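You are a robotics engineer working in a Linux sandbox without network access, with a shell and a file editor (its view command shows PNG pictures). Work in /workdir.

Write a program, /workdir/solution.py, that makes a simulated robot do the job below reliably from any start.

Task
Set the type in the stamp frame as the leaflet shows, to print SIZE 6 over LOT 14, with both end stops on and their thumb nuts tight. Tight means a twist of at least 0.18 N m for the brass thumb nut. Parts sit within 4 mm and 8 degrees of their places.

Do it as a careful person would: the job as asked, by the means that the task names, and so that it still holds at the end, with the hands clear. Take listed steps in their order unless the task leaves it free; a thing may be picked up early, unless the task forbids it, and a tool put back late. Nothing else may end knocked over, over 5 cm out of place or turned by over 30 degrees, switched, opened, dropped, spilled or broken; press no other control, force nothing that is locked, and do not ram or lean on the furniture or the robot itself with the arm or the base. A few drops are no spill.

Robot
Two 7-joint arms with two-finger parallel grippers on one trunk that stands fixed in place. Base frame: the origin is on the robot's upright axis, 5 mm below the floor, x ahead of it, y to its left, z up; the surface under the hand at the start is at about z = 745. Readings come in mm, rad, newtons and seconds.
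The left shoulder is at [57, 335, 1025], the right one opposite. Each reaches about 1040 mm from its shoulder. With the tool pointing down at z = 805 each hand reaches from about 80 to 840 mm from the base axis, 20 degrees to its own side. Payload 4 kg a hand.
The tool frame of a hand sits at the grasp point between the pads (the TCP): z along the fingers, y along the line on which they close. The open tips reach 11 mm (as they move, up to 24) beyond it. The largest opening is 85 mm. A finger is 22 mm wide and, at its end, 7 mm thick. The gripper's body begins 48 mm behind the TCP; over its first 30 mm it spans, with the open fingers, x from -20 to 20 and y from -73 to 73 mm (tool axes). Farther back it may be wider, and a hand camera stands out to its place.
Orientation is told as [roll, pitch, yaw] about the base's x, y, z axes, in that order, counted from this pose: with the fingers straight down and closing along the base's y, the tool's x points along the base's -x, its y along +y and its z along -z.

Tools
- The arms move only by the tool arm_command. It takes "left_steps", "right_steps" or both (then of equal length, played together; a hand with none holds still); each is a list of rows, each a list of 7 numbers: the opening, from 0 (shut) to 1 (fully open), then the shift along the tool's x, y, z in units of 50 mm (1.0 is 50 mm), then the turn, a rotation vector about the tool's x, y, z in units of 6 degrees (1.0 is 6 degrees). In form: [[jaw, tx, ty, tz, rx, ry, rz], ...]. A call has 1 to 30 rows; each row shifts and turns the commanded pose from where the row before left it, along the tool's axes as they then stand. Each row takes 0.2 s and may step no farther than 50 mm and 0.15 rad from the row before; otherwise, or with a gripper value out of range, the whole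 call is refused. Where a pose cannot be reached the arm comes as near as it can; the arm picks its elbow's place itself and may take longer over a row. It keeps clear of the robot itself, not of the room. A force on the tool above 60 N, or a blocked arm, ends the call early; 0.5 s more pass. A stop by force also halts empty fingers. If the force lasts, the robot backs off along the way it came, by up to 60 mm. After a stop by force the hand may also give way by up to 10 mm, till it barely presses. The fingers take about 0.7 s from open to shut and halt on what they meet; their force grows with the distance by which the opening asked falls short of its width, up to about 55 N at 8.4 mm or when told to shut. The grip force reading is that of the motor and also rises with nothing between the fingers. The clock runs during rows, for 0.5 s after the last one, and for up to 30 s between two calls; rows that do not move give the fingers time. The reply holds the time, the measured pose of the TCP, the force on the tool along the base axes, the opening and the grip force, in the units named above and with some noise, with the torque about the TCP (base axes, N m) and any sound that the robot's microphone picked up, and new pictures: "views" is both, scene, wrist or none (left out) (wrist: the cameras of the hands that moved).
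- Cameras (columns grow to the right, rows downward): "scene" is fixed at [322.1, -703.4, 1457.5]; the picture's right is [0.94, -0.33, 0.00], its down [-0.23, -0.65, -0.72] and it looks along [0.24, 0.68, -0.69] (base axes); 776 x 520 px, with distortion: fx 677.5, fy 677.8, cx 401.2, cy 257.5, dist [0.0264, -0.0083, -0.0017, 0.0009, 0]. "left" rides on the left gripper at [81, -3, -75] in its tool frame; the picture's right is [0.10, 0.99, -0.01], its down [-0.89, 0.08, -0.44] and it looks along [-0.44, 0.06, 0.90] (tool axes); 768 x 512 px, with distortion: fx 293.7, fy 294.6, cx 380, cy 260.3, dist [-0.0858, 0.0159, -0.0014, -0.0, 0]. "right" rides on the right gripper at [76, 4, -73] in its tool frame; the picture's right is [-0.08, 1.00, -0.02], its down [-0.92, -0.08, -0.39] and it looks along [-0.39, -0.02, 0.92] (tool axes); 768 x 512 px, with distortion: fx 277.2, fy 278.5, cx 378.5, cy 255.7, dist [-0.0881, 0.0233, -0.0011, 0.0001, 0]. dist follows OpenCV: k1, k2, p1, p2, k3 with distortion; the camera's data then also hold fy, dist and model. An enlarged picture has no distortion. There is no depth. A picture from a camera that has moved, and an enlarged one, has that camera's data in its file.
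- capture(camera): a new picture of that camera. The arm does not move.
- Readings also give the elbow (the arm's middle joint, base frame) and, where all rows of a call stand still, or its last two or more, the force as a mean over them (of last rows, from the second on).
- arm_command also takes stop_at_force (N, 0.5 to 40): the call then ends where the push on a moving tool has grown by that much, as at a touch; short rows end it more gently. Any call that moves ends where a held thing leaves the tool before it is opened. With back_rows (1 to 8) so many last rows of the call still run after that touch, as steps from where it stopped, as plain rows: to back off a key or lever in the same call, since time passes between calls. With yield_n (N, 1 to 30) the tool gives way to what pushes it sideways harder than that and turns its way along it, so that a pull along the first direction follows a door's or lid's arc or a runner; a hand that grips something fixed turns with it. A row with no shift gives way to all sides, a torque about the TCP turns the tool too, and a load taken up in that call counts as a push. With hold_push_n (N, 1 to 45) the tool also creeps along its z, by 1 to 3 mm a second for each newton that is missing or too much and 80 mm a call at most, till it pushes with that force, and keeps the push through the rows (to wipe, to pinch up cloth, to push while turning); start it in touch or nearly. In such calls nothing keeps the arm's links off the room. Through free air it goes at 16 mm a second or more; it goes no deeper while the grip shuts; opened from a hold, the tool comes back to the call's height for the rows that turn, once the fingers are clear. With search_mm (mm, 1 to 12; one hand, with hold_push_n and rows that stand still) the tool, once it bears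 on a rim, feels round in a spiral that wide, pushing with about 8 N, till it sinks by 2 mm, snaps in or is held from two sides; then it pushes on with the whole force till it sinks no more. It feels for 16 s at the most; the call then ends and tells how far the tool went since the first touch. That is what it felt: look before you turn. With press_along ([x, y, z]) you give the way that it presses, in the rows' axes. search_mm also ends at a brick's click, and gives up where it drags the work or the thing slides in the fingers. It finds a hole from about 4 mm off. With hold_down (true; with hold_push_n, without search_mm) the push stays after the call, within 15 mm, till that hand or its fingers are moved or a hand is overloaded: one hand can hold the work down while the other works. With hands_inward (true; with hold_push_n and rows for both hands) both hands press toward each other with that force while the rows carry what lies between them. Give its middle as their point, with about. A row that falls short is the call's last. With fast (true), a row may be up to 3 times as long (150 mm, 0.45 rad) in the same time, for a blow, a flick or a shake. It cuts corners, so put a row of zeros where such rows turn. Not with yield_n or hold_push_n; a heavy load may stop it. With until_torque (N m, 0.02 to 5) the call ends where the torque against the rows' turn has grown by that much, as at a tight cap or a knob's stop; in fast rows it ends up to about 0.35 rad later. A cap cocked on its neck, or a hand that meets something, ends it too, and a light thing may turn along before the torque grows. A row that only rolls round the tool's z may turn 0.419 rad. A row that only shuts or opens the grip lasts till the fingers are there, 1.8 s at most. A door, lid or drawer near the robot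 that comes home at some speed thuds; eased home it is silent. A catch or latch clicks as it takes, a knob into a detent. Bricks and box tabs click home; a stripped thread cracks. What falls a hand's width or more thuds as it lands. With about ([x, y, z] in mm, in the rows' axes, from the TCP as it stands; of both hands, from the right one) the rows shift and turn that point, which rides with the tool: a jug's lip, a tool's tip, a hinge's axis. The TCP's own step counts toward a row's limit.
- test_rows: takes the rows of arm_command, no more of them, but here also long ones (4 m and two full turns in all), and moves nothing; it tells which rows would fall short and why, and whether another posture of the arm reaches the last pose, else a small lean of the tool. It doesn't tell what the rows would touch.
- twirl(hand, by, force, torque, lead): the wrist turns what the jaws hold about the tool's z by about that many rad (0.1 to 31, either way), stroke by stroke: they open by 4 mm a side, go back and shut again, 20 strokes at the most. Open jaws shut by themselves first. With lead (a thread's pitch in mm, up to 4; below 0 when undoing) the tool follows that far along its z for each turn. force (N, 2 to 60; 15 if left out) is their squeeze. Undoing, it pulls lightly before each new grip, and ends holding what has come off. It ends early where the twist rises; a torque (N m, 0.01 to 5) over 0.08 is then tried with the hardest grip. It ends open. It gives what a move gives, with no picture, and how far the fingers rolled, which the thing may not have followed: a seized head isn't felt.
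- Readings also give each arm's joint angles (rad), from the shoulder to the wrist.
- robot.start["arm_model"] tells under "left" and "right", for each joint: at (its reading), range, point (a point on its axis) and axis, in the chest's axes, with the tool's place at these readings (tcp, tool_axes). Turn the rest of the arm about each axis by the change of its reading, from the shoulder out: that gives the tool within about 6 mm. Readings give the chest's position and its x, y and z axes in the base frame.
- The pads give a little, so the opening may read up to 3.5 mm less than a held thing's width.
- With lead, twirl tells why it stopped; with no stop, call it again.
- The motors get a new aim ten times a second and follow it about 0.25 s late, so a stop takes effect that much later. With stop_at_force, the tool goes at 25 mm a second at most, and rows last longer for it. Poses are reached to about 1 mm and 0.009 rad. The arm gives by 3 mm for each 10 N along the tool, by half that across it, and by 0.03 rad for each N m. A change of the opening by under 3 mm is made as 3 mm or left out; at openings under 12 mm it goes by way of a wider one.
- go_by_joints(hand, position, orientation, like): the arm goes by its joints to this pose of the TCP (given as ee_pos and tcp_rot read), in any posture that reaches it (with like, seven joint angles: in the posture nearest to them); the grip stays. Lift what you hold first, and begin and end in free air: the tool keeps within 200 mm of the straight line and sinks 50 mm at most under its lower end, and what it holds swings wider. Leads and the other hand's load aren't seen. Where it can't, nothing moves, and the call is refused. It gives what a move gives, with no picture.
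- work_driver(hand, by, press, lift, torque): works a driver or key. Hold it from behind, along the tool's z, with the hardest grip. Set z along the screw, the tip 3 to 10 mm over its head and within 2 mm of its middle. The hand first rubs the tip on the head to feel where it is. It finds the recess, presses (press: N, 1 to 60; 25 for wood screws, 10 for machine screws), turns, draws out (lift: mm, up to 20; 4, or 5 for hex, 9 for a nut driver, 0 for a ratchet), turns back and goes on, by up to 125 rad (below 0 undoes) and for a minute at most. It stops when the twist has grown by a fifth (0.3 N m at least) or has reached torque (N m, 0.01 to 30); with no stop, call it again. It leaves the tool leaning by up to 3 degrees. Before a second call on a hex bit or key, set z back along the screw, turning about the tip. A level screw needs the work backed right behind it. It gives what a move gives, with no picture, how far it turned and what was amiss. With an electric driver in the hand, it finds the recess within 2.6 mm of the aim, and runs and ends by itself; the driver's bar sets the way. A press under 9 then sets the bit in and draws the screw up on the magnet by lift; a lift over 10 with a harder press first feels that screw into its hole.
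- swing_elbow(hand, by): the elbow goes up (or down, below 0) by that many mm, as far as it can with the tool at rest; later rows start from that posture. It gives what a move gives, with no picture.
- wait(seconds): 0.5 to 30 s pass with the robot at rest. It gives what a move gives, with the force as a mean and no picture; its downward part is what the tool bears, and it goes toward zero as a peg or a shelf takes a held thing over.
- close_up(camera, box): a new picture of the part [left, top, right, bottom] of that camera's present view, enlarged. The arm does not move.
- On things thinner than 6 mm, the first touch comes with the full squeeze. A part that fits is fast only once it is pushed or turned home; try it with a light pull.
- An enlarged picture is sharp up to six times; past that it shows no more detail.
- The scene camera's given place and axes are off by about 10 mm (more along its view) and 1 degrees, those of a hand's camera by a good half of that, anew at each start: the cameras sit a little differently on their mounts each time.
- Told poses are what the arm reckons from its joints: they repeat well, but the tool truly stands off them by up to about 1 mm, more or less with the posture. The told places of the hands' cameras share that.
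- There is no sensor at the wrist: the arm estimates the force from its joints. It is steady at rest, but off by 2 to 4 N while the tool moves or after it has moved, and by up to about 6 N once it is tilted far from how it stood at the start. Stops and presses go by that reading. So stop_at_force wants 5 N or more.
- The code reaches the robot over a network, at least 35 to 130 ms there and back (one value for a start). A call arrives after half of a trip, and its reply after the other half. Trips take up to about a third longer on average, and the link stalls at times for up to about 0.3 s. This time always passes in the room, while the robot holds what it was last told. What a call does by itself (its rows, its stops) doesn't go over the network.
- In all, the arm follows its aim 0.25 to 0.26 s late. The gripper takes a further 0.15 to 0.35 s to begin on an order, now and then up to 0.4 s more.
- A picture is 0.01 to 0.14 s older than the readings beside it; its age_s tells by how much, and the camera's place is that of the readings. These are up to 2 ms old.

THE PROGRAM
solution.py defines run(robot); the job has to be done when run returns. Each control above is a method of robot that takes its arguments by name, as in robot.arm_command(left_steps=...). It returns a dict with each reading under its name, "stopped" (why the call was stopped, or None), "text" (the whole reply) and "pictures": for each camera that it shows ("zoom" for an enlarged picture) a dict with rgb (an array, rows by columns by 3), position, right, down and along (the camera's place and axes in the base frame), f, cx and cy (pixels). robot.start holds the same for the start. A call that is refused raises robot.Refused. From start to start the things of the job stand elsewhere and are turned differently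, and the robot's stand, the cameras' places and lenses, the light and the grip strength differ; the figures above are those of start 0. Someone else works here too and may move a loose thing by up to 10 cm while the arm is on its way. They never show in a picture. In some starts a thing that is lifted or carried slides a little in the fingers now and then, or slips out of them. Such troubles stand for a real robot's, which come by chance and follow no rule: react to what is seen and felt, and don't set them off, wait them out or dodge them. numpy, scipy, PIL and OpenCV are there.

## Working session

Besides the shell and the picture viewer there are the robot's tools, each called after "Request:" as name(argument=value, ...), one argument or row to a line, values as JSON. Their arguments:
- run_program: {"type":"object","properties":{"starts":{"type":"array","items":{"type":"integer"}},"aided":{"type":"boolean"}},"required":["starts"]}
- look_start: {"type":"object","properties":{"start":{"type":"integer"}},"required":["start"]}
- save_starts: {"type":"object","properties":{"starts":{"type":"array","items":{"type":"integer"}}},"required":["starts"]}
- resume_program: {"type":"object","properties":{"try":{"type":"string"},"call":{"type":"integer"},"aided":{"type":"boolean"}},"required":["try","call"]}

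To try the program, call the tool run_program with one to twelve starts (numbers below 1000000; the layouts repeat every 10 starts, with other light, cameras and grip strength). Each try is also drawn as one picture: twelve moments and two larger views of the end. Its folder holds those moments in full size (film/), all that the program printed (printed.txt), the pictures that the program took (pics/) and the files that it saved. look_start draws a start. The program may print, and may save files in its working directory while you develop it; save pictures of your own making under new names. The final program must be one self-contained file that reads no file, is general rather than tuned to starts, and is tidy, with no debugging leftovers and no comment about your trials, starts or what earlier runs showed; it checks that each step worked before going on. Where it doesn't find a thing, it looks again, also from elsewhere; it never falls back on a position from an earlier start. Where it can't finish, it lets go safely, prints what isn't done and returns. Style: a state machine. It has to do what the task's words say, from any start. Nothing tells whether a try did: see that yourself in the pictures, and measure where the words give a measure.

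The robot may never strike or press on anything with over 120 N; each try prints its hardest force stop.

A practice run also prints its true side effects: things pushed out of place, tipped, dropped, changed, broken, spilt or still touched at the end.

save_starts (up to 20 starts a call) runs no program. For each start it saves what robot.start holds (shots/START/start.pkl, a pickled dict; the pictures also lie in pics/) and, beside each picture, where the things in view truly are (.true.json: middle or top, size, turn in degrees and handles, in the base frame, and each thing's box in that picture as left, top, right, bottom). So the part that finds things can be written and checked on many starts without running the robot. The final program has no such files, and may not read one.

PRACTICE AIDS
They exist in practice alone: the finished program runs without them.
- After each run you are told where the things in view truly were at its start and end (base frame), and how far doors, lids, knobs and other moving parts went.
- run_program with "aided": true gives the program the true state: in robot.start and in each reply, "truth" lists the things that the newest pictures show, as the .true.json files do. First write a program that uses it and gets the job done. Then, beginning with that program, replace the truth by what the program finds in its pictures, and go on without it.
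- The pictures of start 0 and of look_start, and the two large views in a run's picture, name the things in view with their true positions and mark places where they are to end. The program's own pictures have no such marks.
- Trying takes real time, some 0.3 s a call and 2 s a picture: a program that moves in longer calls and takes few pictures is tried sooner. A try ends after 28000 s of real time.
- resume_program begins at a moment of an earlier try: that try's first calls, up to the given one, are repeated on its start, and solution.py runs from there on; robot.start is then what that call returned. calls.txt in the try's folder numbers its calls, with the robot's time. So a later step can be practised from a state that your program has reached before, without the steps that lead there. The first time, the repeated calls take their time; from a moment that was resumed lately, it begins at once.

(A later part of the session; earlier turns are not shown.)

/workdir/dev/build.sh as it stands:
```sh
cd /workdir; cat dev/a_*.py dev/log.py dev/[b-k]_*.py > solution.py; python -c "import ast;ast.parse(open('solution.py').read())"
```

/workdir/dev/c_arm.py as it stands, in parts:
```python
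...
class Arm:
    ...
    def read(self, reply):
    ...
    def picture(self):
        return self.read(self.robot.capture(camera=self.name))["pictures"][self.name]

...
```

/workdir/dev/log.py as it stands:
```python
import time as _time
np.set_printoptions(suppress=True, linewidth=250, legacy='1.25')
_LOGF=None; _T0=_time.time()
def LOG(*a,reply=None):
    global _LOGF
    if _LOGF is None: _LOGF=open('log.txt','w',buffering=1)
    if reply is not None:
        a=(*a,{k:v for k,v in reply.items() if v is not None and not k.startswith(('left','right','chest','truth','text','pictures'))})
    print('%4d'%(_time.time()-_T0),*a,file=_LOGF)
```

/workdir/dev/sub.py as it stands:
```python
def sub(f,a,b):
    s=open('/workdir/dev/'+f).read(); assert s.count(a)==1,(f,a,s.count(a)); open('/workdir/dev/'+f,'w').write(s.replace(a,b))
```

```bash
cd /workdir && cat dev/k_job.py
```

```text
# ---------------------------------------------------------------- the job

# Tool poses for the left hand (x, y, z, yaw, lean), mirrored for the right one.
SURVEY = [(500, 300, 970, 0.15, 0.15), (690, 330, 970, 0.2, -0.1), (690, 90, 970, -0.15, -0.1),
          (430, 70, 950, -0.3, -0.25), (560, 40, 990, 1.5, 0), (660, 220, 990, 3.0, 0), (560, 380, 990, 4.4, 0)]
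PARKED = (390, 450, 1010, 0.8, 0)
TOUCH = 8.0            # N
THREAD_PITCH = 1.0
NUT_TORQUE = 0.35      # N m; the wrist's estimate is rough, so well over the 0.18 asked for
TRIES_PER_PART = 14
SURVEYS = 4


class State(enum.Enum):
    SURVEY, SEARCH, CHOOSE, APPROACH, GRASP, CARRY, PUT_ASIDE, SET, CHECK, TIGHTEN, INSPECT, RETIRE, END = range(13)


def mirrored(arm, x, y, z, yaw, lean):
    return pose((x, y * arm.side, z), turn(yaw * arm.side * Z) @ turn(lean * Y) @ TOOL_DOWN)


class Job:
    """The state machine: each state is a method of the same name that returns the next state."""

    def __init__(self, robot):
        self.robot = robot
        self.arms = [Arm(robot, "left"), Arm(robot, "right")]
        self.arm = self.arms[1]
        self.scene = self.part = self.plan = None
        self.holding = False
        self.features = np.zeros((0, 3))
        self.surveys = 0

    def run(self):
        state = State.SURVEY
        while state is not State.END:
            LOG(state.name, self.part and self.part.shape.name)
            try:
                state = getattr(self, state.name.lower())()
            except self.robot.Refused as refusal:
                print("A call was refused:", refusal)
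                state = State.END if state is State.RETIRE else State.RETIRE
        undone = [part.shape.name for part in self.scene.parts if not part.done] if self.scene else ["everything"]
        print("Not done: " + ", ".join(undone) if undone else "SIZE 6 over LOT 14 is set and both nuts are tight.")

    # ---- moving about

    def use(self, arm):
        if arm is not self.arm:
            self.park()
            self.arm = arm

    def park(self):
        self.travel(mirrored(self.arm, *PARKED))

    def raised(self, T):
        return shifted(T, max(self.scene.table + HOVER - T[2, 3], 0) * Z)

    def travel(self, target, **options):
        """Go up, then over to the target, keeping clear of the leaflet."""
        if self.scene is None:
            return self.arm.move(target, rest=1, **options)
        start = self.raised(self.arm.aim)
        if gap(start, self.arm.aim)[0] > 15 and not self.arm.move(start, step=25) and self.holding:
            return False
        ways = [[target]] + [[shifted(start, back), shifted(target, back), target]
                             for back in ((-70, 0, 0), (-150, 0, 0), (-60, 70 * self.arm.side, 0), (-230, 0, 0))]

        def room(way):
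            return min(clearances(self.scene.leaflet, T, 30, WIDE_OPEN).min(initial=25) for T in self.arm.path(way))

        return self.arm.move(*max(ways, key=lambda way: room(way) + 4 * (len(way) == 1)), rest=1, **options)

    def lower(self, target):
        """Go gently down to the target; gives by how much the tool stays above it."""
        self.arm.steer(target, step=4, stop_at_force=TOUCH)
        return self.arm.pose[2, 3] - target[2, 3]

    def release(self):
        self.arm.set_opening(min(max(self.plan.width, self.arm.width) + JAW_ROOM, WIDE_OPEN))
        self.holding = False
        self.arm.move(self.raised(self.arm.aim), step=25, rest=1)

    def look_around(self, point, count):
        """Views of a point from well-spread sides, by the arm that is nearer to it."""
        self.use(min(self.arms, key=lambda arm: np.linalg.norm(arm.shoulder - point) - 90 * (arm is self.arm)))
        options = []
        for lean, yaw in itertools.product([0 * Z, *0.3 * ring(8), *0.55 * ring(8)], np.radians(range(0, 360, 45))):
            rotation = turn(lean) @ turn(yaw * Z) @ TOOL_DOWN
            T = pose((*point[:2], self.scene.table) - 165 * rotation[:, 2], rotation)
            if self.arm.strain(T) < 0.3 and clearances(self.scene.leaflet, T, 30, WIDE_OPEN).min(initial=25) > 15:
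                options.append(T)
        if not options:
            return []
        eyes = np.array([apply(T, (80, 0, -75)) for T in options])
        chosen = [np.argmin([gap(T, self.arm.pose)[1] for T in options])]
        while len(chosen) < min(count, len(options)):
            chosen.append(KDTree(eyes[chosen]).query(eyes)[0].argmax())
        views = []
        for T in sorted((options[i] for i in chosen), key=lambda T: -self.arm.posture(T)[2] * self.arm.joints[6]):
            self.travel(T, opening=WIDE_OPEN)
            views.append(self.arm.look())
        return views

    # ---- the held part

    def still_held(self):
        self.holding = self.arm.width > 0.6 * self.plan.width
        self.part.pose = self.arm.pose @ inverse(self.plan.grasp)
        return self.holding

    def see_held(self, view):
        """Measure how the part sits in the fingers; tells whether it could be seen there."""
        shape, tool, best = self.part.shape, self.arm.pose, (0, 0, None)
        expected = tool @ inverse(self.plan.grasp)
        for angle, shift in itertools.product((0, 0.3, -0.3, 0.6, -0.6), (0 * Z, 6 * Z, 6 * X, -6 * X)):
            T = pose(expected[:3, 3] + tool[:3, :3] @ shift, turn(angle * tool[:3, 1]) @ expected[:3, :3])
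            T, share = fit(shape, T, [view], (4, 3, 2, 1.5), sliding(T, tool[:3, :3].T, tool[:3, 1]))
            T, share = fit(shape, T, [view], (1.5, 1, 1))
            best = max(best, (share * likeness(shape, T, [view]), share, T), key=lambda option: option[0])
            if best[0] > 0.62:
                break
        if best[2] is not None: LOG('  held',round(best[0],2),round(best[1],2),((best[2][:3,3]-expected[:3,3])@tool[:3,:3]).round(1),(turn_vector(best[2][:3,:3]@expected[:3,:3].T)@tool[:3,:3]).round(3),'abs',(inverse(tool)@best[2])[1].round(3))
        if best[0] < 0.3:
            return False
        held = inverse(tool) @ best[2]
        across = held[:3, abs(held[1, :3]).argmax()] if shape.name != NUT else unit(Y - held[:3, 2] * held[1, 2])
        squaring = swing(across * np.sign(across[1]), Y)
        if np.linalg.norm(squaring) < 0.06:
            held = pose(held[:3, 3], turn(squaring) @ held[:3, :3])
        self.plan.grasp, self.part.pose = inverse(held), tool @ held
        return True

    def seat_error(self, part):
        """How far a part is from its seat, in the frame's axes, and by what angle it is turned."""
        T = inverse(self.scene.frame_pose) @ part.pose
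        return T[:3, 3] - part.seat[:3, 3], part.shape.angle_between(T[:3, :3], part.seat[:3, :3])

    def confirm(self, part, views, tolerance):
        """See whether a part is in its seat, and note it."""
        scene, shape = self.scene, part.shape
        solids = scene.solids(part.pose[:3, 3], part)
        if shape.name == NUT:
            fits = [fit(shape, shifted(scene.frame_pose @ part.seat, rise * Z), views, (2, 1.5, 1), FREE[[2]], solids)
                    for rise in (0, 3, 6, 9, 12)]
            T, share = max(fits, key=lambda option: option[1])
        else:
            T, share = fit(shape, scene.frame_pose @ part.seat, views, (4, 2.5, 1.5, 1), LEVEL[[0, 1, 3]], solids)
        score = merit(shape, T, share, views, solids)
        part.lost = share < 0.45 or score < 0.5
        if not part.lost:
            part.pose = T
        error, angle = self.seat_error(part)
        LOG('  confirm',shape.name,round(share,2),round(score,2),error.round(1),round(angle,3))
        part.seated = not part.lost and np.hypot(*error[:2]) < tolerance and error[2] < 11 and angle < 0.1
        return part.seated

    # ---- the states

    def survey(self):
        """Look over the whole table with both hands; find the frame, the parts and the obstacles."""
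        if self.surveys == SURVEYS:
            return State.RETIRE
        aside = self.surveys * np.array((-15, 25 * (-1) ** self.surveys, 0))
        self.surveys += 1
        views = []
        for arm in self.arms:
            self.use(arm)
            pictures, tools = [], []
            for place in SURVEY:
                self.travel(shifted(mirrored(arm, *place), aside), opening=WIDE_OPEN)
                pictures.append(arm.picture())
                tools.append(arm.pose)
            if self.scene is None:
                arm.mount, arm.cast, features = calibrate(pictures, tools, arm.width)
                self.features = np.r_[self.features, features]
            views += map(arm.view_of, pictures, tools)
        T, share, scale = find_frame(views, (self.scene.scale,) if self.scene else (0.94, 1.0, 1.06))
        LOG('frame',T[:3,3],share,scale)
        if share < 0.42:
            return State.SURVEY
        if self.scene is None:
            self.scene = Scene(T, scale)
            self.scene.leaflet = leaflet_points(self.features, views, self.scene.table)
        self.scene.put_frame(T)
        self.scene.map_clutter(self.scene.find_parts(views, ROOM_LOW, ROOM_HIGH))
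        return State.CHOOSE

    def search(self):
        """Look again, from several sides, where the part was last known to be."""
        self.part.lost, point = True, self.part.pose[:3, 3]
        views = self.look_around(point, 5)
        if np.linalg.norm(point - self.scene.frame_pose[:3, 3]) < 160:
            if not self.scene.refit_frame(views):
                return State.SURVEY
            for part in self.scene.parts:
                if part.seated:
                    self.confirm(part, nearest_views(views, part.pose[:3, 3], 3), 3.0)
        self.scene.find_parts(views, point[:2] - 220, point[:2] + 220)
        return State.CHOOSE

    def choose(self):
        """Take the next part in the leaflet's order, or what lies in its way, and plan its next move."""
        part = next((part for part in self.scene.parts if not part.done), None)
        if part is None:
            return State.INSPECT
        if part.lost:
            return State.SURVEY
        blocker = None if part.seated else self.scene.in_the_way(part)
        self.part = blocker or part
        self.part.tries += 1
        if self.part.tries > TRIES_PER_PART:
            return State.RETIRE
        if part.seated:
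            return State.TIGHTEN
        self.part.seated = False
        self.plan = Planner(self.scene, self.arms, self.part).plan(aside=blocker is not None)
        if self.plan: LOG(' plan',self.part.shape.name,self.plan.arm.name,self.plan.final,round(self.plan.cost,1),round(self.plan.width,2),self.plan.grasp[:3,2:].T.round(2).tolist())
        return State.APPROACH if self.plan else State.SEARCH

    def approach(self):
        """Come over the part and see, twice on the way down, that it still lies there."""
        part, plan = self.part, self.plan
        self.use(plan.arm)
        planned = part.pose
        if not self.travel(self.raised(planned @ plan.grasp), opening=plan.width + JAW_ROOM):
            return State.CHOOSE
        view = self.arm.look()
        if not self.scene.refit(part, [view]):
            return State.SEARCH
        if part.shape.name == STOP:
            zoom = self.arm.look_closely(view, apply(part.pose, part.shape.surface))
            T = fit(part.shape, part.pose, [zoom], (1.5, 1), LEVEL)[0]
            LOG('  stretch', stretch(part.shape, T, [zoom], [(1, -1, 0)]),stretch(part.shape, T, [view], [(1, -1, 0)]))
            if stretch(part.shape, T, [zoom], [(1, -1, 0)])[0] > 0.0125 and part.tries < 4:
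                part.pose = part.pose @ pose(rotation=turn(np.pi / 2 * Z))
        if gap(part.pose, planned)[0] > 3 or part.shape.angle_between(part.pose[:3, :3], planned[:3, :3]) > 0.1:
            return State.CHOOSE
        self.arm.move(shifted(part.pose @ plan.grasp, 24 * Z), step=20, rest=1)
        return State.GRASP if self.scene.refit(part, [self.arm.look()]) else State.SEARCH

    def grasp(self):
        part, plan, arm = self.part, self.plan, self.arm
        if self.lower(part.pose @ plan.grasp) > 3.5:
            arm.move(self.raised(arm.aim), step=25)
            return State.SEARCH
        arm.set_opening(0.0)
        LOG('  width',arm.width,round(arm.width-plan.width,2))
        if not -7 < arm.width - plan.width < 3:
            self.release()
            return State.SEARCH
        plan.grasp, self.holding = inverse(part.pose) @ arm.pose, True
        return State.CARRY

    def carry(self):
        plan = self.plan
        goal = self.scene.frame_pose @ plan.goal if plan.final else plan.goal
        arrived = self.travel(self.raised(goal @ plan.grasp))
        if not self.still_held():
            return State.SEARCH
        if not arrived:
            return self.replan(aside=True)
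        return State.SET if plan.final else State.PUT_ASIDE

    def replan(self, aside):
        """Find a place for the part as it now sits in the fingers."""
        self.part.tries += 1
        held = Plan(self.arm, self.plan.grasp, self.plan.width)
        plan = Planner(self.scene, [self.arm] if not aside else self.arms, self.part).plan(held, aside)
        if plan is None or self.part.tries > TRIES_PER_PART:
            return State.RETIRE
        self.plan = plan
        return State.CARRY

    def put_aside(self):
        """Put the part on a bare place, from where it can be taken better."""
        part, plan, arm = self.part, self.plan, self.arm
        self.see_held(arm.look())
        arm.move(shifted(plan.goal @ plan.grasp, 25 * Z), step=20)
        self.lower(plan.goal @ plan.grasp)
        if self.still_held():
            self.release()
            part.pose = levelled(part.pose)
            if not quarter_turns(part.shape, part.pose[:3, :3]) and self.scene.refit(part, [arm.look()]):
                return State.CHOOSE
        return State.SEARCH

    def set(self):
        """Lower the part into its channel or onto its stud; type is then slid up to its neighbour."""
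        part, plan, arm, scene = self.part, self.plan, self.arm, self.scene
        on_stud = part.shape.name in (STOP, NUT)
        back = 0.0 if on_stud else 3.5
        entry = (STUD_TOP if on_stud else RAIL_TOP) * scene.scale - part.shape.bottom(part.seat)

        def tool(along, up):
            return scene.frame_pose @ shifted(plan.goal, (along, 0, up)) @ plan.grasp

        for height in (entry + (8 if on_stud else 19), entry + 3):
            view = arm.look()
            if not self.still_held():
                return State.SEARCH
            if not self.see_held(view) or not scene.refit_frame([view], part.shape.solids(part.pose)):
                return self.replan(aside=True)
            if Planner(scene, [arm], part).cost(arm, tool(-1, 1), plan.width, 1) == np.inf:
                return self.replan(aside=True)
            arm.steer(tool(-back, height), step=10)
        arm.settle(tool(-back, entry + 3))
        depth = entry - 5.5 if part.shape.name == NUT else 0.3
        short = self.lower(tool(-back, depth))
        LOG('  short',round(short,1))
        if not self.still_held():
            self.release()
            return State.CHECK
        if short > 3:
            arm.move(self.raised(arm.aim), step=20)
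            return self.replan(aside=part.tries % 3 == 0)
        if not on_stud:
            miss = (tool(0.6, 0)[:3, 3] - arm.pose[:3, 3]) @ scene.frame_pose[:3, 0]
            arm.shift(miss * scene.frame_pose[:3, 0], step=1.5)
            LOG('  slid',((arm.pose[:3,3]-tool(0,0)[:3,3])@scene.frame_pose[:3,:3]).round(1))
        self.still_held()
        self.release()
        return State.CHECK

    def check(self):
        view = self.arm.look()
        self.scene.refit_frame([view], self.part.shape.solids(self.part.pose))
        self.confirm(self.part, [view], 1.8 if self.part.tries < 5 else 3.0)
        return State.SEARCH if self.part.lost else State.CHOOSE

    def tighten(self):
        """Run the nut down its stud by a few turns, or, once it is down, twist it tight."""
        part, scene = self.part, self.scene
        width = 2 * part.shape.half[0] + 1
        grasps = [pose(part.pose[:3, 3] + (tip_depth(width) + 0.3) * Z, turn(yaw * Z) @ TOOL_DOWN)
                  for yaw in np.radians(range(0, 360, 15))]
        arm, tool = min(itertools.product(self.arms, grasps), key=lambda option: (
            option[0].strain(self.raised(option[1])) + 0.5 * (option[0] is not self.arm)
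            + 0.1 * abs(option[0].posture(option[1])[2] - option[0].joints[6])))
        self.use(arm)
        self.plan = Plan(arm, inverse(part.pose) @ tool, width)
        self.travel(self.raised(tool), opening=width + JAW_ROOM + 3)
        view = arm.look()
        if not scene.refit_frame([view]) or not self.confirm(part, [view], 3.0):
            return State.SEARCH
        tool[:3, 3] = part.pose[:3, 3] + (tip_depth(width) + 0.3) * Z
        arm.move(shifted(tool, 14 * Z), step=20)
        if self.lower(tool) > 2.5:
            return State.CHOOSE
        arm.settle(tool)
        stops = []
        for angle in (2 * np.pi * (self.seat_error(part)[0][2] / THREAD_PITCH + 1.5), 1.0):
            reply = arm.read(self.robot.twirl(hand=arm.name, by=float(np.clip(angle, 1, 31)),
                                              lead=THREAD_PITCH, torque=NUT_TORQUE))
            LOG('  twirl',(arm.pose[:3,3]-tool[:3,3]).round(1),arm.force,reply=reply)
            stops.append("torque" in (reply["stopped"] or ""))
            if not stops[-1]:
                break
        arm.aim, arm.opening = arm.pose, arm.width
        arm.move(self.raised(arm.aim), step=25, rest=1)
        view = arm.look()
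        scene.refit_frame([view])
        part.tight = self.confirm(part, [view], 3.0) and all(stops) and self.seat_error(part)[0][2] < 2.0
        return State.SEARCH if part.lost else State.CHOOSE

    def inspect(self):
        """Look the finished frame over; whatever is out of its seat is taken up again."""
        views = self.look_around(self.scene.frame_pose[:3, 3], 3)
        self.scene.refit_frame(views)
        for part in self.scene.parts:
            self.confirm(part, nearest_views(views, part.pose[:3, 3], 3), 3.5)
        return State.RETIRE

    def retire(self):
        """Put down whatever is held and take the hands clear."""
        if self.holding:
            self.lower(shifted(self.arm.pose, (self.scene.table - self.part.shape.bottom(self.part.pose)) * Z))
            self.release()
        self.park()
        return State.END


def run(robot):
    Job(robot).run()
```

```bash
cd /workdir && cat dev/f_cal.py dev/g_relief.py dev/h_find.py
```

```text
# ---------------------------------------------------------------- calibrating a hand camera

def match_features(views):
    """Features seen twice: the two told camera poses and the two rays of each match."""
    sift = cv2.SIFT_create(1500, contrastThreshold=0.02, enable_precise_upscale=True)
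    features, matches = [], []
    for view in views:
        keys, marks = sift.detectAndCompute(cv2.cvtColor(view.rgb, cv2.COLOR_RGB2GRAY), view.clear)
        if len(keys) > 10:
            features.append((view.told, view.local_rays([key.pt for key in keys]), marks))
    for (A, rays_a, marks_a), (B, rays_b, marks_b) in itertools.combinations(features, 2):
        matches += [(A, B, rays_a[best.queryIdx], rays_b[best.trainIdx])
                    for best, second in cv2.BFMatcher().knnMatch(marks_a, marks_b, k=2)
                    if best.distance < 0.8 * second.distance]
    return [np.array(column) for column in zip(*matches)]


def cross_rays(matches, mount):
    """For each match: by how much its rays miss each other, where they meet, and at what angle."""
    A, B = matches[0] @ mount, matches[1] @ mount
    a, b = np.einsum("nij,nj->ni", A[:, :3, :3], matches[2]), np.einsum("nij,nj->ni", B[:, :3, :3], matches[3])
    normal, base = np.cross(a, b), B[:, :3, 3] - A[:, :3, 3]
    distance = (np.cross(base, b) * normal).sum(1) / (normal ** 2).sum(1)
    return (base * unit(normal)).sum(1), A[:, :3, 3] + a * distance[:, None], np.linalg.norm(normal, axis=1)


def pad_edges(opening):
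    """Points and tangents of the pads' edges that the hand's camera sees, in the tool's axes."""
    y, z = opening / 2, tip_depth(opening) + 0.2
    lines = [((-5, y + 0.2, z), (5, y + 0.2, z)), ((-11, y + 0.2, z - 33), (-11, y + 0.2, z - 7)),
             ((11, y + 1.5, z - 33), (11, y + 1.5, z - 7)), ((11, y + 6.8, z - 33), (11, y + 6.8, z - 16))]
    points = np.concatenate([np.linspace(a, b, 8) for a, b in lines])
    tangents = np.repeat([unit(np.subtract(b, a)) for a, b in lines], 8, 0)
    return np.r_[points, points * (1, -1, 1)], np.r_[tangents, tangents]


def calibrate(pictures, tools, opening):
    """A hand camera's true mounting and colour cast, and the points in the room that it saw.

    Features matched between the pictures give the mounting roughly; the pads, whose place
    in the tool is known, sharpen it, and their grey sides give the colour cast.
    """
    views = [View(picture) for picture in pictures]
    for view, tool in zip(views, tools):
        view.mask_fingers(tool, opening, margin=10.0)
    matches = match_features(views)
    misses, points, _ = cross_rays(matches, np.eye(4))
    likely = (abs(misses) < 30) & (abs(points - (650, 0, 880)) < (500, 800, 200)).all(1)
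    matches = [column[likely] for column in matches]
    x = np.zeros(6)
    for tolerance in (4, 1.5, 0.5):
        x = optimize.least_squares(lambda x: cross_rays(matches, nudge(x))[0], x,
                                   loss="cauchy", f_scale=tolerance).x
    misses = cross_rays(matches, nudge(x))[0]
    matches = [column[abs(misses) < 2] for column in matches]

    fingers = View({**pictures[0], "rgb": np.mean([view.rgb for view in views], 0)})
    told = np.array([inverse(tool) @ view.told for view, tool in zip(views, tools)])
    fingers.told = pose(told[:, :3, 3].mean(0), Rotation.from_matrix(told[:, :3, :3]).mean().as_matrix())
    edges, tangents = pad_edges(opening)

    def residuals(x, found, normals, strengths):
        fingers.set_mount(nudge(x))
        misses = cross_rays(matches, nudge(x))[0]
        return np.r_[10 * misses / np.sqrt(len(misses) * (1 + (misses / 0.7) ** 2)),
                     2 * strengths * ((fingers.project(edges) - found) * normals).sum(1)]

    for reach in (3, 2, 1.5, 1, 1):
        fingers.set_mount(nudge(x))
        x = optimize.least_squares(residuals, x, args=find_edges(fingers, edges, tangents, reach),
                                   loss="cauchy", f_scale=reach / 2).x
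    fingers.set_mount(nudge(x))
    grey = [(11, side * (opening / 2 + 4.2), z) for side in (1, -1) for z in range(-20, 0)]
    cast = np.median(sample(fingers.tone, fingers.project(grey)), 0)
    misses, points, angles = cross_rays(matches, nudge(x))
    return nudge(x), cast - cast[1], points[(abs(misses) < 1) & (angles > 0.2)]


# ---------------------------------------------------------------- searching several views at once

ROOM_LOW, ROOM_HIGH = (200.0, -600.0), (1040.0, 620.0)
TABLE_RANGE = (705.0, 780.0)


class Relief:
    """The edges on which several views agree, in a grid of cells over the table.

    Each cell holds a complex number: its size tells how many views show an edge
    there, its angle is twice that of the edge's normal.
    """

    def __init__(self, views, low, high, cell, faintest=0.1):
        self.low, self.cell = np.array(low, float), np.array(cell, float)
        self.count = np.ceil((high - self.low) / self.cell).astype(int)
        x, y, levels = (self.low[i] + self.cell[i] * np.arange(self.count[i]) for i in range(3))
        ground = np.stack(np.broadcast_arrays(x[:, None], y, levels[0]), -1)
        total = np.zeros((len(levels), len(x), len(y), 3), np.float32)
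        for view in views:
            tone = sample(view.tone, view.project(ground))
            slope = sum(part * cv2.Sobel(tone, -1, *order, scale=0.25) for part, order in ((1, (0, 1)), (1j, (1, 0))))
            edges = (slope ** 2).mean(2)
            edges /= abs(edges) + faintest ** 2
            steepness = unit(view.eye - ground)[..., 2]
            weight = ndimage.minimum_filter(view.shows(ground), 3) * steepness ** 2
            layer = (np.dstack([edges.real, edges.imag, np.ones(edges.shape)]) * weight[..., None]).astype(np.float32)
            row, column, _ = (view.eye - self.low) / self.cell
            for sums, z in zip(total, levels):
                k = (view.eye[2] - z) / (view.eye[2] - levels[0])
                sums += cv2.warpAffine(layer, np.array([[k, 0, (1 - k) * column], [0, k, (1 - k) * row]]),
                                       (len(y), len(x)))
        self.edges = np.zeros(self.count, np.complex64)
        for level, sums in enumerate(total):
            mean = sums[..., :2] / (sums[..., 2:] + 0.4)
            mean -= cv2.GaussianBlur(mean, (0, 0), 5)
            self.edges[..., level] = mean[..., 0] + 1j * mean[..., 1]

    def points(self):
        """The places where the views clearly agree on an edge."""
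        strength = abs(self.edges)
        best = strength.max(2)
        cells = np.argwhere((best > 0.35) & ((strength > best[..., None] - 0.15).sum(2) <= 5))
        return self.low + self.cell * np.c_[cells, strength.argmax(2)[tuple(cells.T)]]

    def spots(self, patterns, count):
        """The cells, seen from above, at which any of the patterns fits best."""
        top = np.take_along_axis(self.edges, abs(self.edges).argmax(2)[..., None], 2)[..., 0]
        size = [fft.next_fast_len(n + 30) for n in top.shape]
        spectrum, response = fft.fft2(top, size), np.zeros(size, np.float32)
        for cells, codes in patterns:
            kernel = np.zeros(size, np.complex64)
            kernel[-cells[:, 0], -cells[:, 1]] = codes
            response = np.maximum(response, fft.ifft2(spectrum * fft.fft2(kernel)).real)
        response = response[:len(top), :top.shape[1]]
        peaks = np.argwhere((response == ndimage.maximum_filter(response, 11)) & (response > 0.1))
        return peaks[np.argsort(-response[tuple(peaks.T)])[:count]]

    def search(self, options, count):
        """For each likely spot, the options (shape, rotation) as (score, shape, pose), best first."""
        patterns, tops = [], []
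        for shape, rotation in options:
            points, tangents, _, weights = shape.seen_from(5000 * rotation[2])
            points, codes = points @ rotation.T, -weights * (tangents @ rotation.T @ (1, -1j, 0)) ** 2
            tops.append(np.median(points[:, 2]) * Z)
            cells, first = np.unique(np.round((points - tops[-1]) / self.cell).astype(int), axis=0, return_index=True)
            patterns.append((cells, codes[first] / np.linalg.norm(codes[first])))
        cells, columns = np.unique(np.concatenate([p[0] for p in patterns]), axis=0, return_inverse=True)
        starts = np.cumsum([0] + [len(p[0]) for p in patterns])
        matrix = sparse.csr_matrix((np.concatenate([p[1] for p in patterns]), columns.ravel(), starts), dtype=np.complex64)
        margin = abs(cells).max(0) + (2, 2, 0)
        rankings = []
        for spot in self.spots(patterns[::2], count):
            places = np.mgrid[-2:3, -2:3, :self.count[2]].reshape(3, -1).T
            rows = [np.arange(a - m, b + m) for a, b, m in zip((*spot, 0), (*spot + 1, self.count[2]), margin)]
            inside = [(row >= 0) & (row < n) for row, n in zip(rows, self.count)]
            block = self.edges[np.ix_(*(row * ok for row, ok in zip(rows, inside)))] * np.einsum("i,j,k->ijk", *inside)
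            strides = np.array([block[0].size, block.shape[2], 1])
            scores = (matrix @ block.ravel()[(cells @ strides)[:, None] + (places + margin) @ strides]).real
            best = self.low + self.cell * (places[scores.argmax(1)] + (*spot, 0)) - tops
            rankings.append([(scores[i].max(), options[i][0], pose(best[i], options[i][1]))
                             for i in np.argsort(-scores.max(1))[:80]])
        return sorted(rankings, key=lambda ranking: -ranking[0][0])


def nearest_views(views, point, count):
    """The closest views that show the whole of a small thing at the point."""
    showing = [view for view in views if view.shows(point + 16 * ring(6)).sum() >= 5]
    distances = [np.linalg.norm(view.eye - point) for view in showing]
    return [showing[i] for rank, i in enumerate(np.argsort(distances)[:count])
            if rank < 3 or distances[i] < 1.5 * min(distances)]


def find_frame(views, scales):
    """The frame's pose, the share of its edges that the views show, and its scale."""
    low, high = np.add(TABLE_RANGE, RAIL_TOP)
    relief = Relief(views, (*ROOM_LOW, low), (*ROOM_HIGH, high), (2.5, 2.5, 3.0), 0.04)
    options = [(frame_shape(scale), turn(yaw * Z)) for yaw in np.radians(range(0, 180, 3)) for scale in scales]
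    found = [(np.eye(4), 0.0, 1.0)]
    for (_, shape, guess), *_ in relief.search(options, 8)[:1]:
        near = nearest_views(views, guess[:3, 3], 6)
        for flip, shift in itertools.product(HALF_TURNS[:2], (-11, -5, 0, 5, 11) if near else ()):
            T, scale = refine_frame(guess @ pose(shift * X, flip), shape.scale, near, len(scales) > 1)
            found.append((*fit(frame_shape(scale), T, near, (1.5,), LEVEL), scale))
    return max(found, key=lambda option: option[1])


def refine_frame(T, scale, views, rescale):
    for reaches in ((5, 3), (2,), (1.5,)):
        T, _ = fit(frame_shape(scale), T, views, reaches, LEVEL)
        if rescale:
            scale *= 1 + stretch(frame_shape(scale), T, views, [(1, 1, 1)])[0]
    return T, scale


def rotations(shape, tilts):
    """The ways in which a shape can look when tilted so and then turned about the vertical."""
    found = []
    for tilt, yaw in itertools.product(tilts, np.radians(range(0, 360, 10))):
        rotation = turn(yaw * Z) @ turn(tilt)
        if not any(shape.angle_between(rotation, other) < 0.1 for other in found):
            found.append(rotation)
    return found


UPRIGHT = [0 * X]
TOPPLED = [angle * axis for axis in (X, Y) for angle in (0.4, -0.4, np.pi / 2, -np.pi / 2, np.pi)]


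def merit(shape, T, share, views, solids=()):
    return min(share / 0.5, 1 + share / 10) * likeness(shape, T, views, solids)


def find_things(relief, views, shapes, table, taken, solids):
    """Poses for the shapes (None where there is none), away from the places that are taken."""
    pool, found = [], [None] * len(shapes)
    for tilts, tries, enough in ((UPRIGHT, 2, 0.75), (TOPPLED, 8, 0.55)):
        missing = dict.fromkeys(shape for shape, T in zip(shapes, found) if T is None)
        options = [(shape, rotation) for shape in missing for rotation in rotations(shape, tilts)]

        def free(T):
            others = [*taken, *(other[:3, 3] for other in found if other is not None)]
            return all(np.linalg.norm(T[:3, 3] - place) > 11 for place in others)

        rankings = relief.search(options, 50) if options else []
        for ranking in [ranking for ranking in rankings if free(ranking[0][2])][:len(missing) + 6]:
            tried = []
            for _, shape, T in ranking:
                if len(tried) < tries and not any(shape is other and shape.angle_between(T[:3, :3], rotation) < 0.5
                                                  for other, rotation in tried):
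                    tried.append((shape, T[:3, :3]))
                    near = nearest_views(views, T[:3, 3], 6)
                    if len(near) >= 2:
                        T, share = fit_resting(shape, T, near, solids)
                        pool.append((merit(shape, T, share, near, solids), shape, T))
        for score, shape, T in sorted(pool, key=lambda option: -option[0]):
            wanted = [i for i, other in enumerate(shapes) if other is shape and found[i] is None]
            if score > enough and wanted and free(T) and shape.bottom(T) > table - 4:
                found[wanted[0]] = T
    LOG('pool',[(p[1].name,round(p[0],2),p[2][:3,3].round()) for p in sorted(pool,key=lambda p:-p[0])[:len(shapes)+4]])
    return found
```

```bash
cd /workdir && cat dev/i_scene.py dev/j_plan.py; cat dev/env.py dev/sub.py dev/data.py
```

```text
# ---------------------------------------------------------------- what lies where

@dataclass(eq=False)
class Part:
    """A thing to be set: `seat` is its place in the frame's axes, `pose` where it was last seen."""
    shape: Shape
    seat: np.ndarray
    pose: np.ndarray = None
    lost: bool = True
    seated: bool = False
    tight: bool = False
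    tries: int = 0

    @property
    def done(self):
        return self.seated and (self.tight or self.shape.name != NUT)


def parts_in_order(scale):
    parts = []
    for y, names in LINES:
        x = END_WALL * scale
        for name in names:
            shape = (type_shape if name in TYPE else spacer_shape)(name, scale)
            parts.append(Part(shape, pose((x - shape.half[0], y * scale, FLOOR * scale + shape.half[2]))))
            x -= 2 * shape.half[0]
    for shape, base in ((stop_shape(scale), FLOOR), (nut_shape(scale), FLOOR + STOP_SIZE[2])):
        parts += [Part(shape, pose(np.multiply((STUD_X, y, base), scale) + shape.half * Z)) for y, _ in LINES]
    return parts


def leaflet_points(features, views, table):
    """Points round the leaflet's stand, from the features seen on its sloping face."""
    high = features[features[:, 2] > table + 45]
    if len(high) < 15:
        return np.zeros((0, 3))
    trios = high[np.random.default_rng(0).integers(len(high), size=(200, 3))]
    normals = unit(np.cross(trios[:, 1] - trios[:, 0], trios[:, 2] - trios[:, 0]) + 1e-6)
    near = abs(normals @ high.T - (normals * trios[:, 0]).sum(1)[:, None]) < 4
    face = high[near[near.sum(1).argmax()]]
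    normal = np.linalg.svd(face - face.mean(0), full_matrices=False)[2][2]
    normal *= -np.sign(normal[0])
    across = unit(np.cross(Z, normal))
    up = np.cross(normal, across)
    T = pose(face.mean(0) + up * (table - face[:, 2].mean()) / max(up[2], 0.3), np.c_[across, up, normal])
    band = apply(T, np.mgrid[-400:400:2, 15:90:5, 0:1][..., 0].T)
    steps = np.zeros(400)
    for view in views:
        if (view.eye - T[:3, 3]) @ normal > 50:
            slope = ndimage.gaussian_filter1d(sample(view.tone[..., 0], view.project(band)), 1.5, 1, 1)
            steps += (np.clip(slope, -0.1, 0.1) * ndimage.minimum_filter1d(view.shows(band), 9, 1)).sum(0)
    first, last = max(((i, j) for i in range(400) for j in range(i + 185, min(i + 235, 400))),
                      key=lambda sides: steps[sides[0]] - steps[sides[1]])
    points = apply(T, box_surface((2 * first - 402, 0, -120), (2 * last - 398, 300, 1), 9.0))
    return points[(points[:, 2] > table) & (points[:, 2] < table + 290)]


class Scene:
    """The frame, the parts and everything else that stands on the table."""

    def __init__(self, frame_pose, scale):
        self.frame, self.frame_pose, self.scale = frame_shape(scale), frame_pose, scale
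        self.parts = parts_in_order(scale)
        self.leaflet, self.clutter, self.visited = np.zeros((0, 3)), np.zeros((0, 3)), np.zeros((0, 2))

    @property
    def table(self):
        return self.frame_pose[2, 3]

    def things(self, without=None):
        return [(self.frame, self.frame_pose)] + [(part.shape, part.pose) for part in self.parts
                                                  if part is not without and not part.lost]

    def solids(self, point, without=None):
        """The boxes near a point that may hide something there."""
        return [solid for shape, T in self.things(without) for solid in shape.solids(T)
                if np.linalg.norm(T[:3, 3] - point) < 60 + shape.half[0]]

    def obstacles(self, without=None):
        points = np.concatenate([self.leaflet] + [apply(T, shape.surface) for shape, T in self.things(without)])
        return points[points[:, 2] > self.table + 4]

    def put_frame(self, T):
        for part in self.parts:
            if part.seated:
                part.pose = T @ inverse(self.frame_pose) @ part.pose
        self.frame_pose = T

    def refit_frame(self, views, held=()):
        """Follow the frame to where the views show it; tells whether it is there."""
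        solids = [*held, *(solid for part in self.parts if part.seated for solid in part.shape.solids(part.pose))]
        T, share = fit(self.frame, self.frame_pose, views, (4, 2.5, 1.5, 1, 1), LEVEL, solids)
        LOG('  frame',round(share,2),T[:3,3].round(1),(T[:3,3]-self.frame_pose[:3,3]).round(1),round(gap(T,self.frame_pose)[1],3))
        if share > 0.45:
            self.put_frame(T)
        return share > 0.45

    def refit(self, part, views):
        """Follow a loose part to where the views show it; tells whether it is there."""
        solids = self.solids(part.pose[:3, 3], part)
        T, share = fit(part.shape, part.pose, views, (4, 2.5, 1.5, 1, 1), sliding(part.pose, (X, Y), Z), solids)
        score = merit(part.shape, T, share, views, solids)
        LOG('  refit',part.shape.name,round(share,2),round(score,2),T[:3,3].round(1),(T[:3,3]-part.pose[:3,3]).round(1),round(gap(T,part.pose)[1],3))
        part.lost = share < 0.45 or score < 0.55
        if not part.lost:
            part.pose = pose(T[:3, 3], part.pose[:3, :3]) if part.shape.name == NUT else T
        return not part.lost

    def find_parts(self, views, low, high):
        """Find anew the loose parts that were lost or last seen in the given area; gives its relief."""
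        relief = Relief(views, (*low, self.table), (*high, self.table + 56), (1.5, 1.5, 2.5))
        sought = [part for part in self.parts if not part.seated and (
            part.lost or ((part.pose[:2, 3] > np.add(low, 110)) & (part.pose[:2, 3] < np.add(high, -110))).all())]
        for part in sought:
            part.lost = True
        known = self.things()
        found = find_things(relief, views, [part.shape for part in sought], self.table,
                            [T[:3, 3] for _, T in known], [solid for shape, T in known for solid in shape.solids(T)])
        for part, T in zip(sought, found):
            if T is not None:
                part.pose, part.lost = T, False
        return relief

    def map_clutter(self, relief):
        """Keep what the survey saw, other than the frame and the parts, as obstacle points."""
        points = relief.points()
        points = points[np.unique(np.round(points / 4), axis=0, return_index=True)[1]]
        points = points[KDTree(points).query(points, 3)[0][:, 2] < 6]
        known = np.concatenate([apply(T, shape.surface)[:, :2] for shape, T in self.things()])
        self.clutter = points[KDTree(known).query(points[:, :2])[0] > 4 + 0.3 * (points[:, 2] - self.table)]
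        self.visited = np.r_[self.visited, known[::20]]

    def in_the_way(self, part):
        """Another part that lies where this one has to go in, the one nearest the open end first."""
        seat, later = self.frame_pose @ part.seat, self.parts[self.parts.index(part) + 1:]
        low, high = -part.shape.half - (16, 12, 0), part.shape.half + (0, 12, 40)
        for other in reversed(later):
            if not other.lost:
                points = apply(inverse(seat) @ other.pose, other.shape.surface)
                if ((points > low) & (points < high)).all(1).any():
                    return other
        return None

    def free_spots(self, part):
        """Bare places on the table where a part can be put down, the roomiest first."""
        taken = np.r_[self.clutter, self.obstacles(part)][:, :2]
        grid = np.mgrid[330:700:15, -420:421:15].reshape(2, -1).T
        grid = grid[KDTree(self.visited).query(grid)[0] < 90]
        room = KDTree(taken).query(grid)[0]
        spots = []
        for i in np.argsort(0.1 * np.linalg.norm(grid - self.frame_pose[:2, 3], axis=1) - np.minimum(room, 85)):
            if room[i] > 50 and all(np.linalg.norm(grid[i] - spot) > 80 for spot in spots):
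                spots.append(grid[i])
        return spots[:8]


# ---------------------------------------------------------------- planning a grasp

HOVER = 105.0      # height of the TCP over the table between two places
JAW_ROOM = 9.0     # how much wider than a part the fingers open
LEANS = np.radians([0, 10, -10, 20, -20, 28, -28, 35, -35, 55, -55])


@dataclass
class Plan:
    """`grasp` is the tool's pose in the part's axes; `goal` is in the frame's axes if `final`."""
    arm: Arm
    grasp: np.ndarray
    width: float
    cost: float = 0.0
    goal: np.ndarray = None
    final: bool = False


def upper_face(rotation):
    """The axis of a thing, in its own axes, that points most nearly up."""
    axis = abs(rotation[2]).argmax()
    return np.sign(rotation[2, axis]) * np.eye(3)[axis]


def quarter_turns(shape, rotation):
    """How many quarter turns a thing is from lying face up."""
    return min(round(1 - (S @ upper_face(rotation))[2]) for S in shape.symmetries)


def grasps(shape, rotation, cants):
    """Ways to hold a thing that lies so: the tool's pose in its axes, the width held and a cost.

    The tool may lean about the line on which it closes, and be canted about the line across that.
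    """
    up = upper_face(rotation)
    top = shape.half @ abs(up)
    pad = np.mgrid[-10:11:2, 0:1, -29:0:2].reshape(3, -1).T
    if shape.name == NUT:
        closings, depths, offsets = [*ring(12), Z, -Z], (1.4 * top,), (0, 3, -3)
    else:
        above_rails = 2 * shape.half[2] - (RAIL_TOP - FLOOR) * shape.scale
        closings, depths, offsets = [X, -X, Y, -Y, Z, -Z], (above_rails - 2.6, 6.5), (0, 2.5, -2.5, 5, -5, 7.5, -7.5)
    for closing, lean, cant in itertools.product([c for c in closings if abs(c @ up) < 0.01], LEANS, cants):
        along = np.cross(up, closing)
        near, far = shape.extent(closing), shape.extent(-closing)
        width = near + far + 12 * abs(cant)
        axes = np.c_[along, closing, -up] @ turn(lean * Y) @ turn(cant * X)
        for depth in (*depths, 1.4 * top) if abs(lean) > 0.4 or cant else depths:
            tip = (top - depth + 11 * abs(np.sin(lean)) + width / 2 * abs(cant)) * up + (near - far) / 2 * closing
            patch = pad @ axes.T
            patch = patch[(patch + tip) @ up < top - width / 2 * abs(cant)] @ along
            for offset in offsets if len(patch) else ():
                area = 4 * np.clip(shape.extent(along) - abs(patch - patch.mean() + offset), 0, 1).sum()
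                if area > 40:
                    position = tip + (offset - patch.mean()) * along - tip_depth(width) * axes[:, 2]
                    yield pose(position, axes), width, 3 * abs(lean) + 12 * abs(cant) + 0.05 * abs(offset) + 150 / area


class Planner:
    """Finds how to get one part to its seat, if need be by way of bare places on the table."""

    def __init__(self, scene, arms, part):
        self.scene, self.arms, self.part = scene, arms, part
        self.obstacles = scene.obstacles(part)
        self.nearby = functools.lru_cache(None)(self.obstacles_near)
        self.chance = np.random.default_rng(part.tries)

    def obstacles_near(self, x, y, radius):
        """The points near a place; higher ones count from farther away, as the hand is wider there."""
        return [points[np.hypot(*(points[:, :2] - (x, y)).T) < radius + (points[:, 2] - self.scene.table - 25).clip(0)]
                for points in (self.obstacles, self.scene.clutter)]

    def cost(self, arm, tool, width, room_wanted):
        """The cost of going down to a tool pose: infinite if it is out of reach or in something."""
        strain = arm.strain(tool)
        if strain < np.inf:
            strain += arm.strain(shifted(tool, (self.scene.table + HOVER - tool[2, 3]) * Z))
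        if strain == np.inf:
            return strain
        hand = tool, width, width + JAW_ROOM
        obstacles, clutter = self.nearby(*np.round(tool[:2, 3], -1), 65 if tool[2, 2] < -0.92 else 200)
        room = height_over(self.scene.table, *hand)
        if room > 0.3:
            room = clearances(obstacles, *hand).min(initial=room)
        if room <= 0.3:
            return np.inf
        return strain + 3 * max(1 - room / room_wanted, 0) ** 2 + 0.3 * (clearances(clutter, *hand) < 0).sum()

    def picks(self, T, cants=(0,)):
        plans = [Plan(arm, grasp, width, cost + self.cost(arm, T @ grasp, width, 4.0))
                 for grasp, width, cost in grasps(self.part.shape, T[:3, :3], cants) for arm in self.arms]
        plans = [plan for plan in plans if plan.cost < np.inf]
        for plan in plans:
            tool = T @ plan.grasp
            plan.cost += (gap(plan.arm.pose, tool)[0] / 1500 + 0.04 * abs(plan.arm.posture(tool)[2] - plan.arm.joints[6])
                          + self.chance.uniform(0, max(self.part.tries - 4, 0)))
        return sorted(plans, key=lambda plan: plan.cost)

    def to_seat(self, picks):
        """The best of the picks with which the part can go straight to its seat."""
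        shape, best = self.part.shape, None
        for pick, S in itertools.product(picks, shape.symmetries):
            if best and pick.cost > best.cost:
                break
            goal = self.part.seat @ pose(rotation=S)
            local = goal @ pick.grasp
            if local[2, 2] < -0.85 and (abs(local[2, 1]) < 0.1 if shape.name == NUT else abs(local[1, 1]) > 0.99):
                tool = self.scene.frame_pose @ local
                rolls = [pick.arm.posture(T)[2] for T in (tool, self.part.pose @ pick.grasp)]
                cost = pick.cost + self.cost(pick.arm, tool, pick.width, 2.5) + 0.05 * np.ptp(rolls)
                if cost < (best.cost if best else np.inf):
                    best = Plan(pick.arm, pick.grasp, pick.width, cost, goal, True)
        return best

    def to_table(self, picks, rotation, turns_left):
        """Ways to put the part on a bare place, at most so many quarter turns from face up, best first."""
        shape, plans, kinds = self.part.shape, [], set()
        for pick, tip in itertools.product(picks, (0, 1, -1)):
            kind = pick.arm, tip, *np.round(pick.grasp[:3, 1:3], 1).flat
            if kind in kinds:
                continue
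            rest = levelled(pose(rotation=rotation @ turn(tip * np.pi / 2 * pick.grasp[:3, 1])))[:3, :3]
            tool = pose(shape.extent(-rest[2]) * Z, rest) @ pick.grasp
            drop = max(1 - height_over(0, tool, pick.width, pick.width + JAW_ROOM), 0)
            if quarter_turns(shape, rest) > turns_left or drop > (7 if shape.name == NUT or not tip else 0):
                continue
            kinds.add(kind)
            lean = np.arccos(min(-tool[2, 2], 1))
            for (rank, spot), yaw in itertools.product(enumerate(self.spots), np.radians(range(0, 360, 30))):
                goal = pose((*spot, self.scene.table + drop + shape.extent(-rest[2])), turn(yaw * Z) @ rest)
                cost = pick.cost + lean + 0.15 * rank + 0.1 * abs(wrap(yaw))
                plans.append(Plan(pick.arm, pick.grasp, pick.width, cost, goal))
        for limit in (0.5, np.inf):
            for plan in sorted(plans, key=lambda plan: plan.cost):
                if self.cost(plan.arm, plan.goal @ plan.grasp, plan.width, 2.0) < limit:
                    yield plan

    def spots(self):
        return self.scene.free_spots(self.part)

    def first_step(self, picks, T, stops):
        """The first move of a way to the seat with so many stops on the table."""
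        if not stops:
            return self.to_seat(picks)
        for plan in itertools.islice(self.to_table(picks, T[:3, :3], stops - 1), 0, 24 // stops, 3):
            if self.first_step(self.picks(plan.goal), plan.goal, stops - 1):
                return plan
        return None

    def plan(self, held=None, aside=False):
        """The next move for the part; with `aside` it only has to get out of the way."""
        T = self.part.pose
        picks, options = [held] if held else self.picks(T), []
        for stops in () if aside else range(3):
            plan = self.first_step(picks, T, stops)
            if plan:
                options.append((plan.cost + 2.5 * stops - 6 * quarter_turns(self.part.shape, T[:3, :3]), plan))
                if options[-1][0] < 5:
                    return plan
        plan = next(self.to_table([held] if held else self.picks(T, (0, 0.25, -0.25)), T[:3, :3], 2), None)
        if plan and (aside or held or gap(plan.goal, T)[0] > 20 or not options):
            options.append((plan.cost + 3.5, plan))
        return min(options, key=lambda option: option[0])[1] if options else None


import sys,time,pickle,os; sys.path.insert(0,'/workdir/dev')
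from data import *; from mont import mont
for f in sorted(glob.glob('/workdir/dev/[a-m]_*.py')): exec(compile(open(f).read(),f,'exec'))
np.set_printoptions(suppress=True, linewidth=250, precision=2, legacy="1.25")
def LOG(*a,**k): pass
cal=pickle.load(open('/workdir/dev/cal1.pkl','rb'))
SC=[1.023,1.053,1.067,0.979,1.071,0.937,1.027,0.94,0.993,0.993]
NAME={'letter %s block'%c.lower():c for c in 'SIZELOT'}; NAME.update({'figure six block':'6','figure one block':'1','figure four block':'4','wide spacer':'wide spacer','narrow spacer':'narrow spacer','end stop':STOP,'brass thumb nut':NUT,'stamp frame':'frame'})
def shapes_for(s): return {**{n:type_shape(n,s) for n in TYPE},**{n:spacer_shape(n,s) for n in SPACERS},STOP:stop_shape(s),NUT:nut_shape(s),'frame':frame_shape(s)}
def loadv(run,n=None):
    L=load(run,n)
    casts={}
    for h in ('left','right'):
        ls=[l for l in L if l['hand']==h][:7]
        if not ls: continue
        f=View({**ls[0]['pic'],'rgb':np.mean([l['pic']['rgb'] for l in ls],0)},nudge(cal[run,h]))
        grey = apply(ls[0]['tool'],[(11, side * (ls[0]['width'] / 2 + 4.2), z) for side in (1, -1) for z in range(-20, 0)])
        c=np.median(sample(f.tone,f.project(grey)),0); casts[h]=c-c[1]
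    for l in L:
        l['v']=View(l['pic'],nudge(cal[run,l['hand']]),casts[l['hand']]); l['v'].mask_fingers(l['tool'],l['width']); l['v'].hand=l['hand']
    return L
def truth(Ls):
    out=[]
    for l in Ls:
        for t in l['truth']:
            if t['name'] in NAME and not any(n==NAME[t['name']] and np.linalg.norm(np.subtract(t['centre'],u['centre']))<10 for n,_,u in out):
                T=pose(t['centre'],turn(Z*np.radians(t['yaw'])))
                if 'block' in t['name']: T[2,3]-=1.15
                if 'frame' in t['name']: T[2,3]=(t['foot_top_z'][0]+t['centre'][2]-t['size'][0]*24.5/176+t['foot_top_z'][1]-t['size'][0]*49/176)/3
                out.append((NAME[t['name']],T,t))
    return out
def draw(v,items,P=None,size=70,out=200):
    K=out/(size*v.focal[0]/((P-v.eye)@v.pose[:3,2])) if P is not None else 1
    if P is None: im=v.rgb[:,:,::-1].copy(); o=np.zeros(2)
    else:
        o=v.project(P)-out/2/K
        im=cv2.warpAffine(v.rgb[:,:,::-1].copy(),np.array([[K,0,-K*o[0]],[0,K,-K*o[1]]]),(out,out),flags=cv2.INTER_CUBIC)
    for sh,T,*c in items:
        p=apply(T,sh.seen_from(apply(inverse(T),v.eye))[0]); p=p[v.shows(p)]
        for u in (v.project(p)-o)*K: cv2.circle(im,tuple((u*8).round().astype(int).tolist()),6,c[0] if c else (255,0,255),-1,cv2.LINE_AA,3)
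    return im
def sub(f,a,b):
    s=open('/workdir/dev/'+f).read(); assert s.count(a)==1,(f,a,s.count(a)); open('/workdir/dev/'+f,'w').write(s.replace(a,b))
import json,glob,cv2,numpy as np
def picture(f):
    d=json.load(open(f[:-4]+'.json')); d['rgb']=cv2.imread(f)[:,:,::-1].copy(); d['file']=f; return d
def load(run,n=None):
    log=json.load(open(f'/workdir/runs/{run}/log.json'))
    fs=sorted([f for f in glob.glob(f'/workdir/runs/{run}/pics/*.png') if '/000_' not in f])
    assert len(fs)==len(log),(len(fs),len(log))
    log=log[:n]
    for l,f in zip(log,fs):
        l['pic']=picture(f); l['tool']=np.array(l['tool']); l['file']=f
    return log
RUNS=['004_start0']+['005_start%d'%s for s in (1,2,3,4,5,6,7,8,9,13,16,19)]
```

View /workdir/start0/pics/000_scene.png

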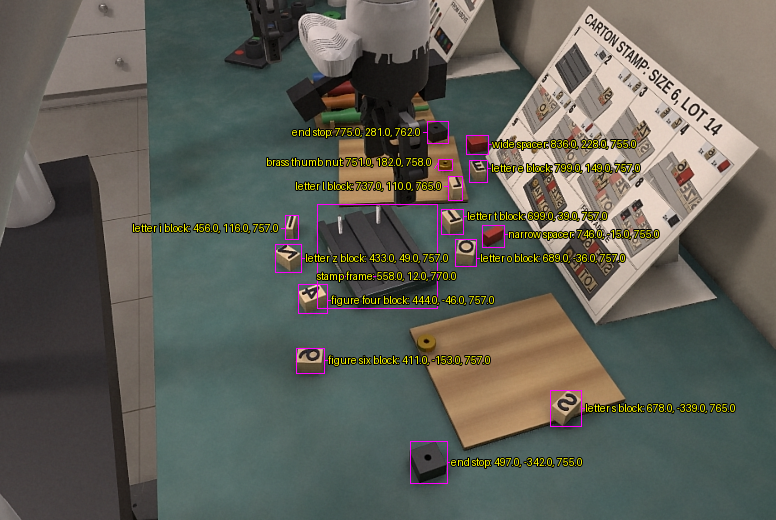

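```bash
cd /workdir && python - <<'E'
exec(open('/workdir/dev/sub.py').read())
sub('c_arm.py','return self.read(self.robot.capture(camera=self.name))["pictures"][self.name]','return self.robot.capture(camera=self.name)["pictures"][self.name]')
E
sh dev/build.sh; wc -l solution.py
```

```text
1678 solution.py
```

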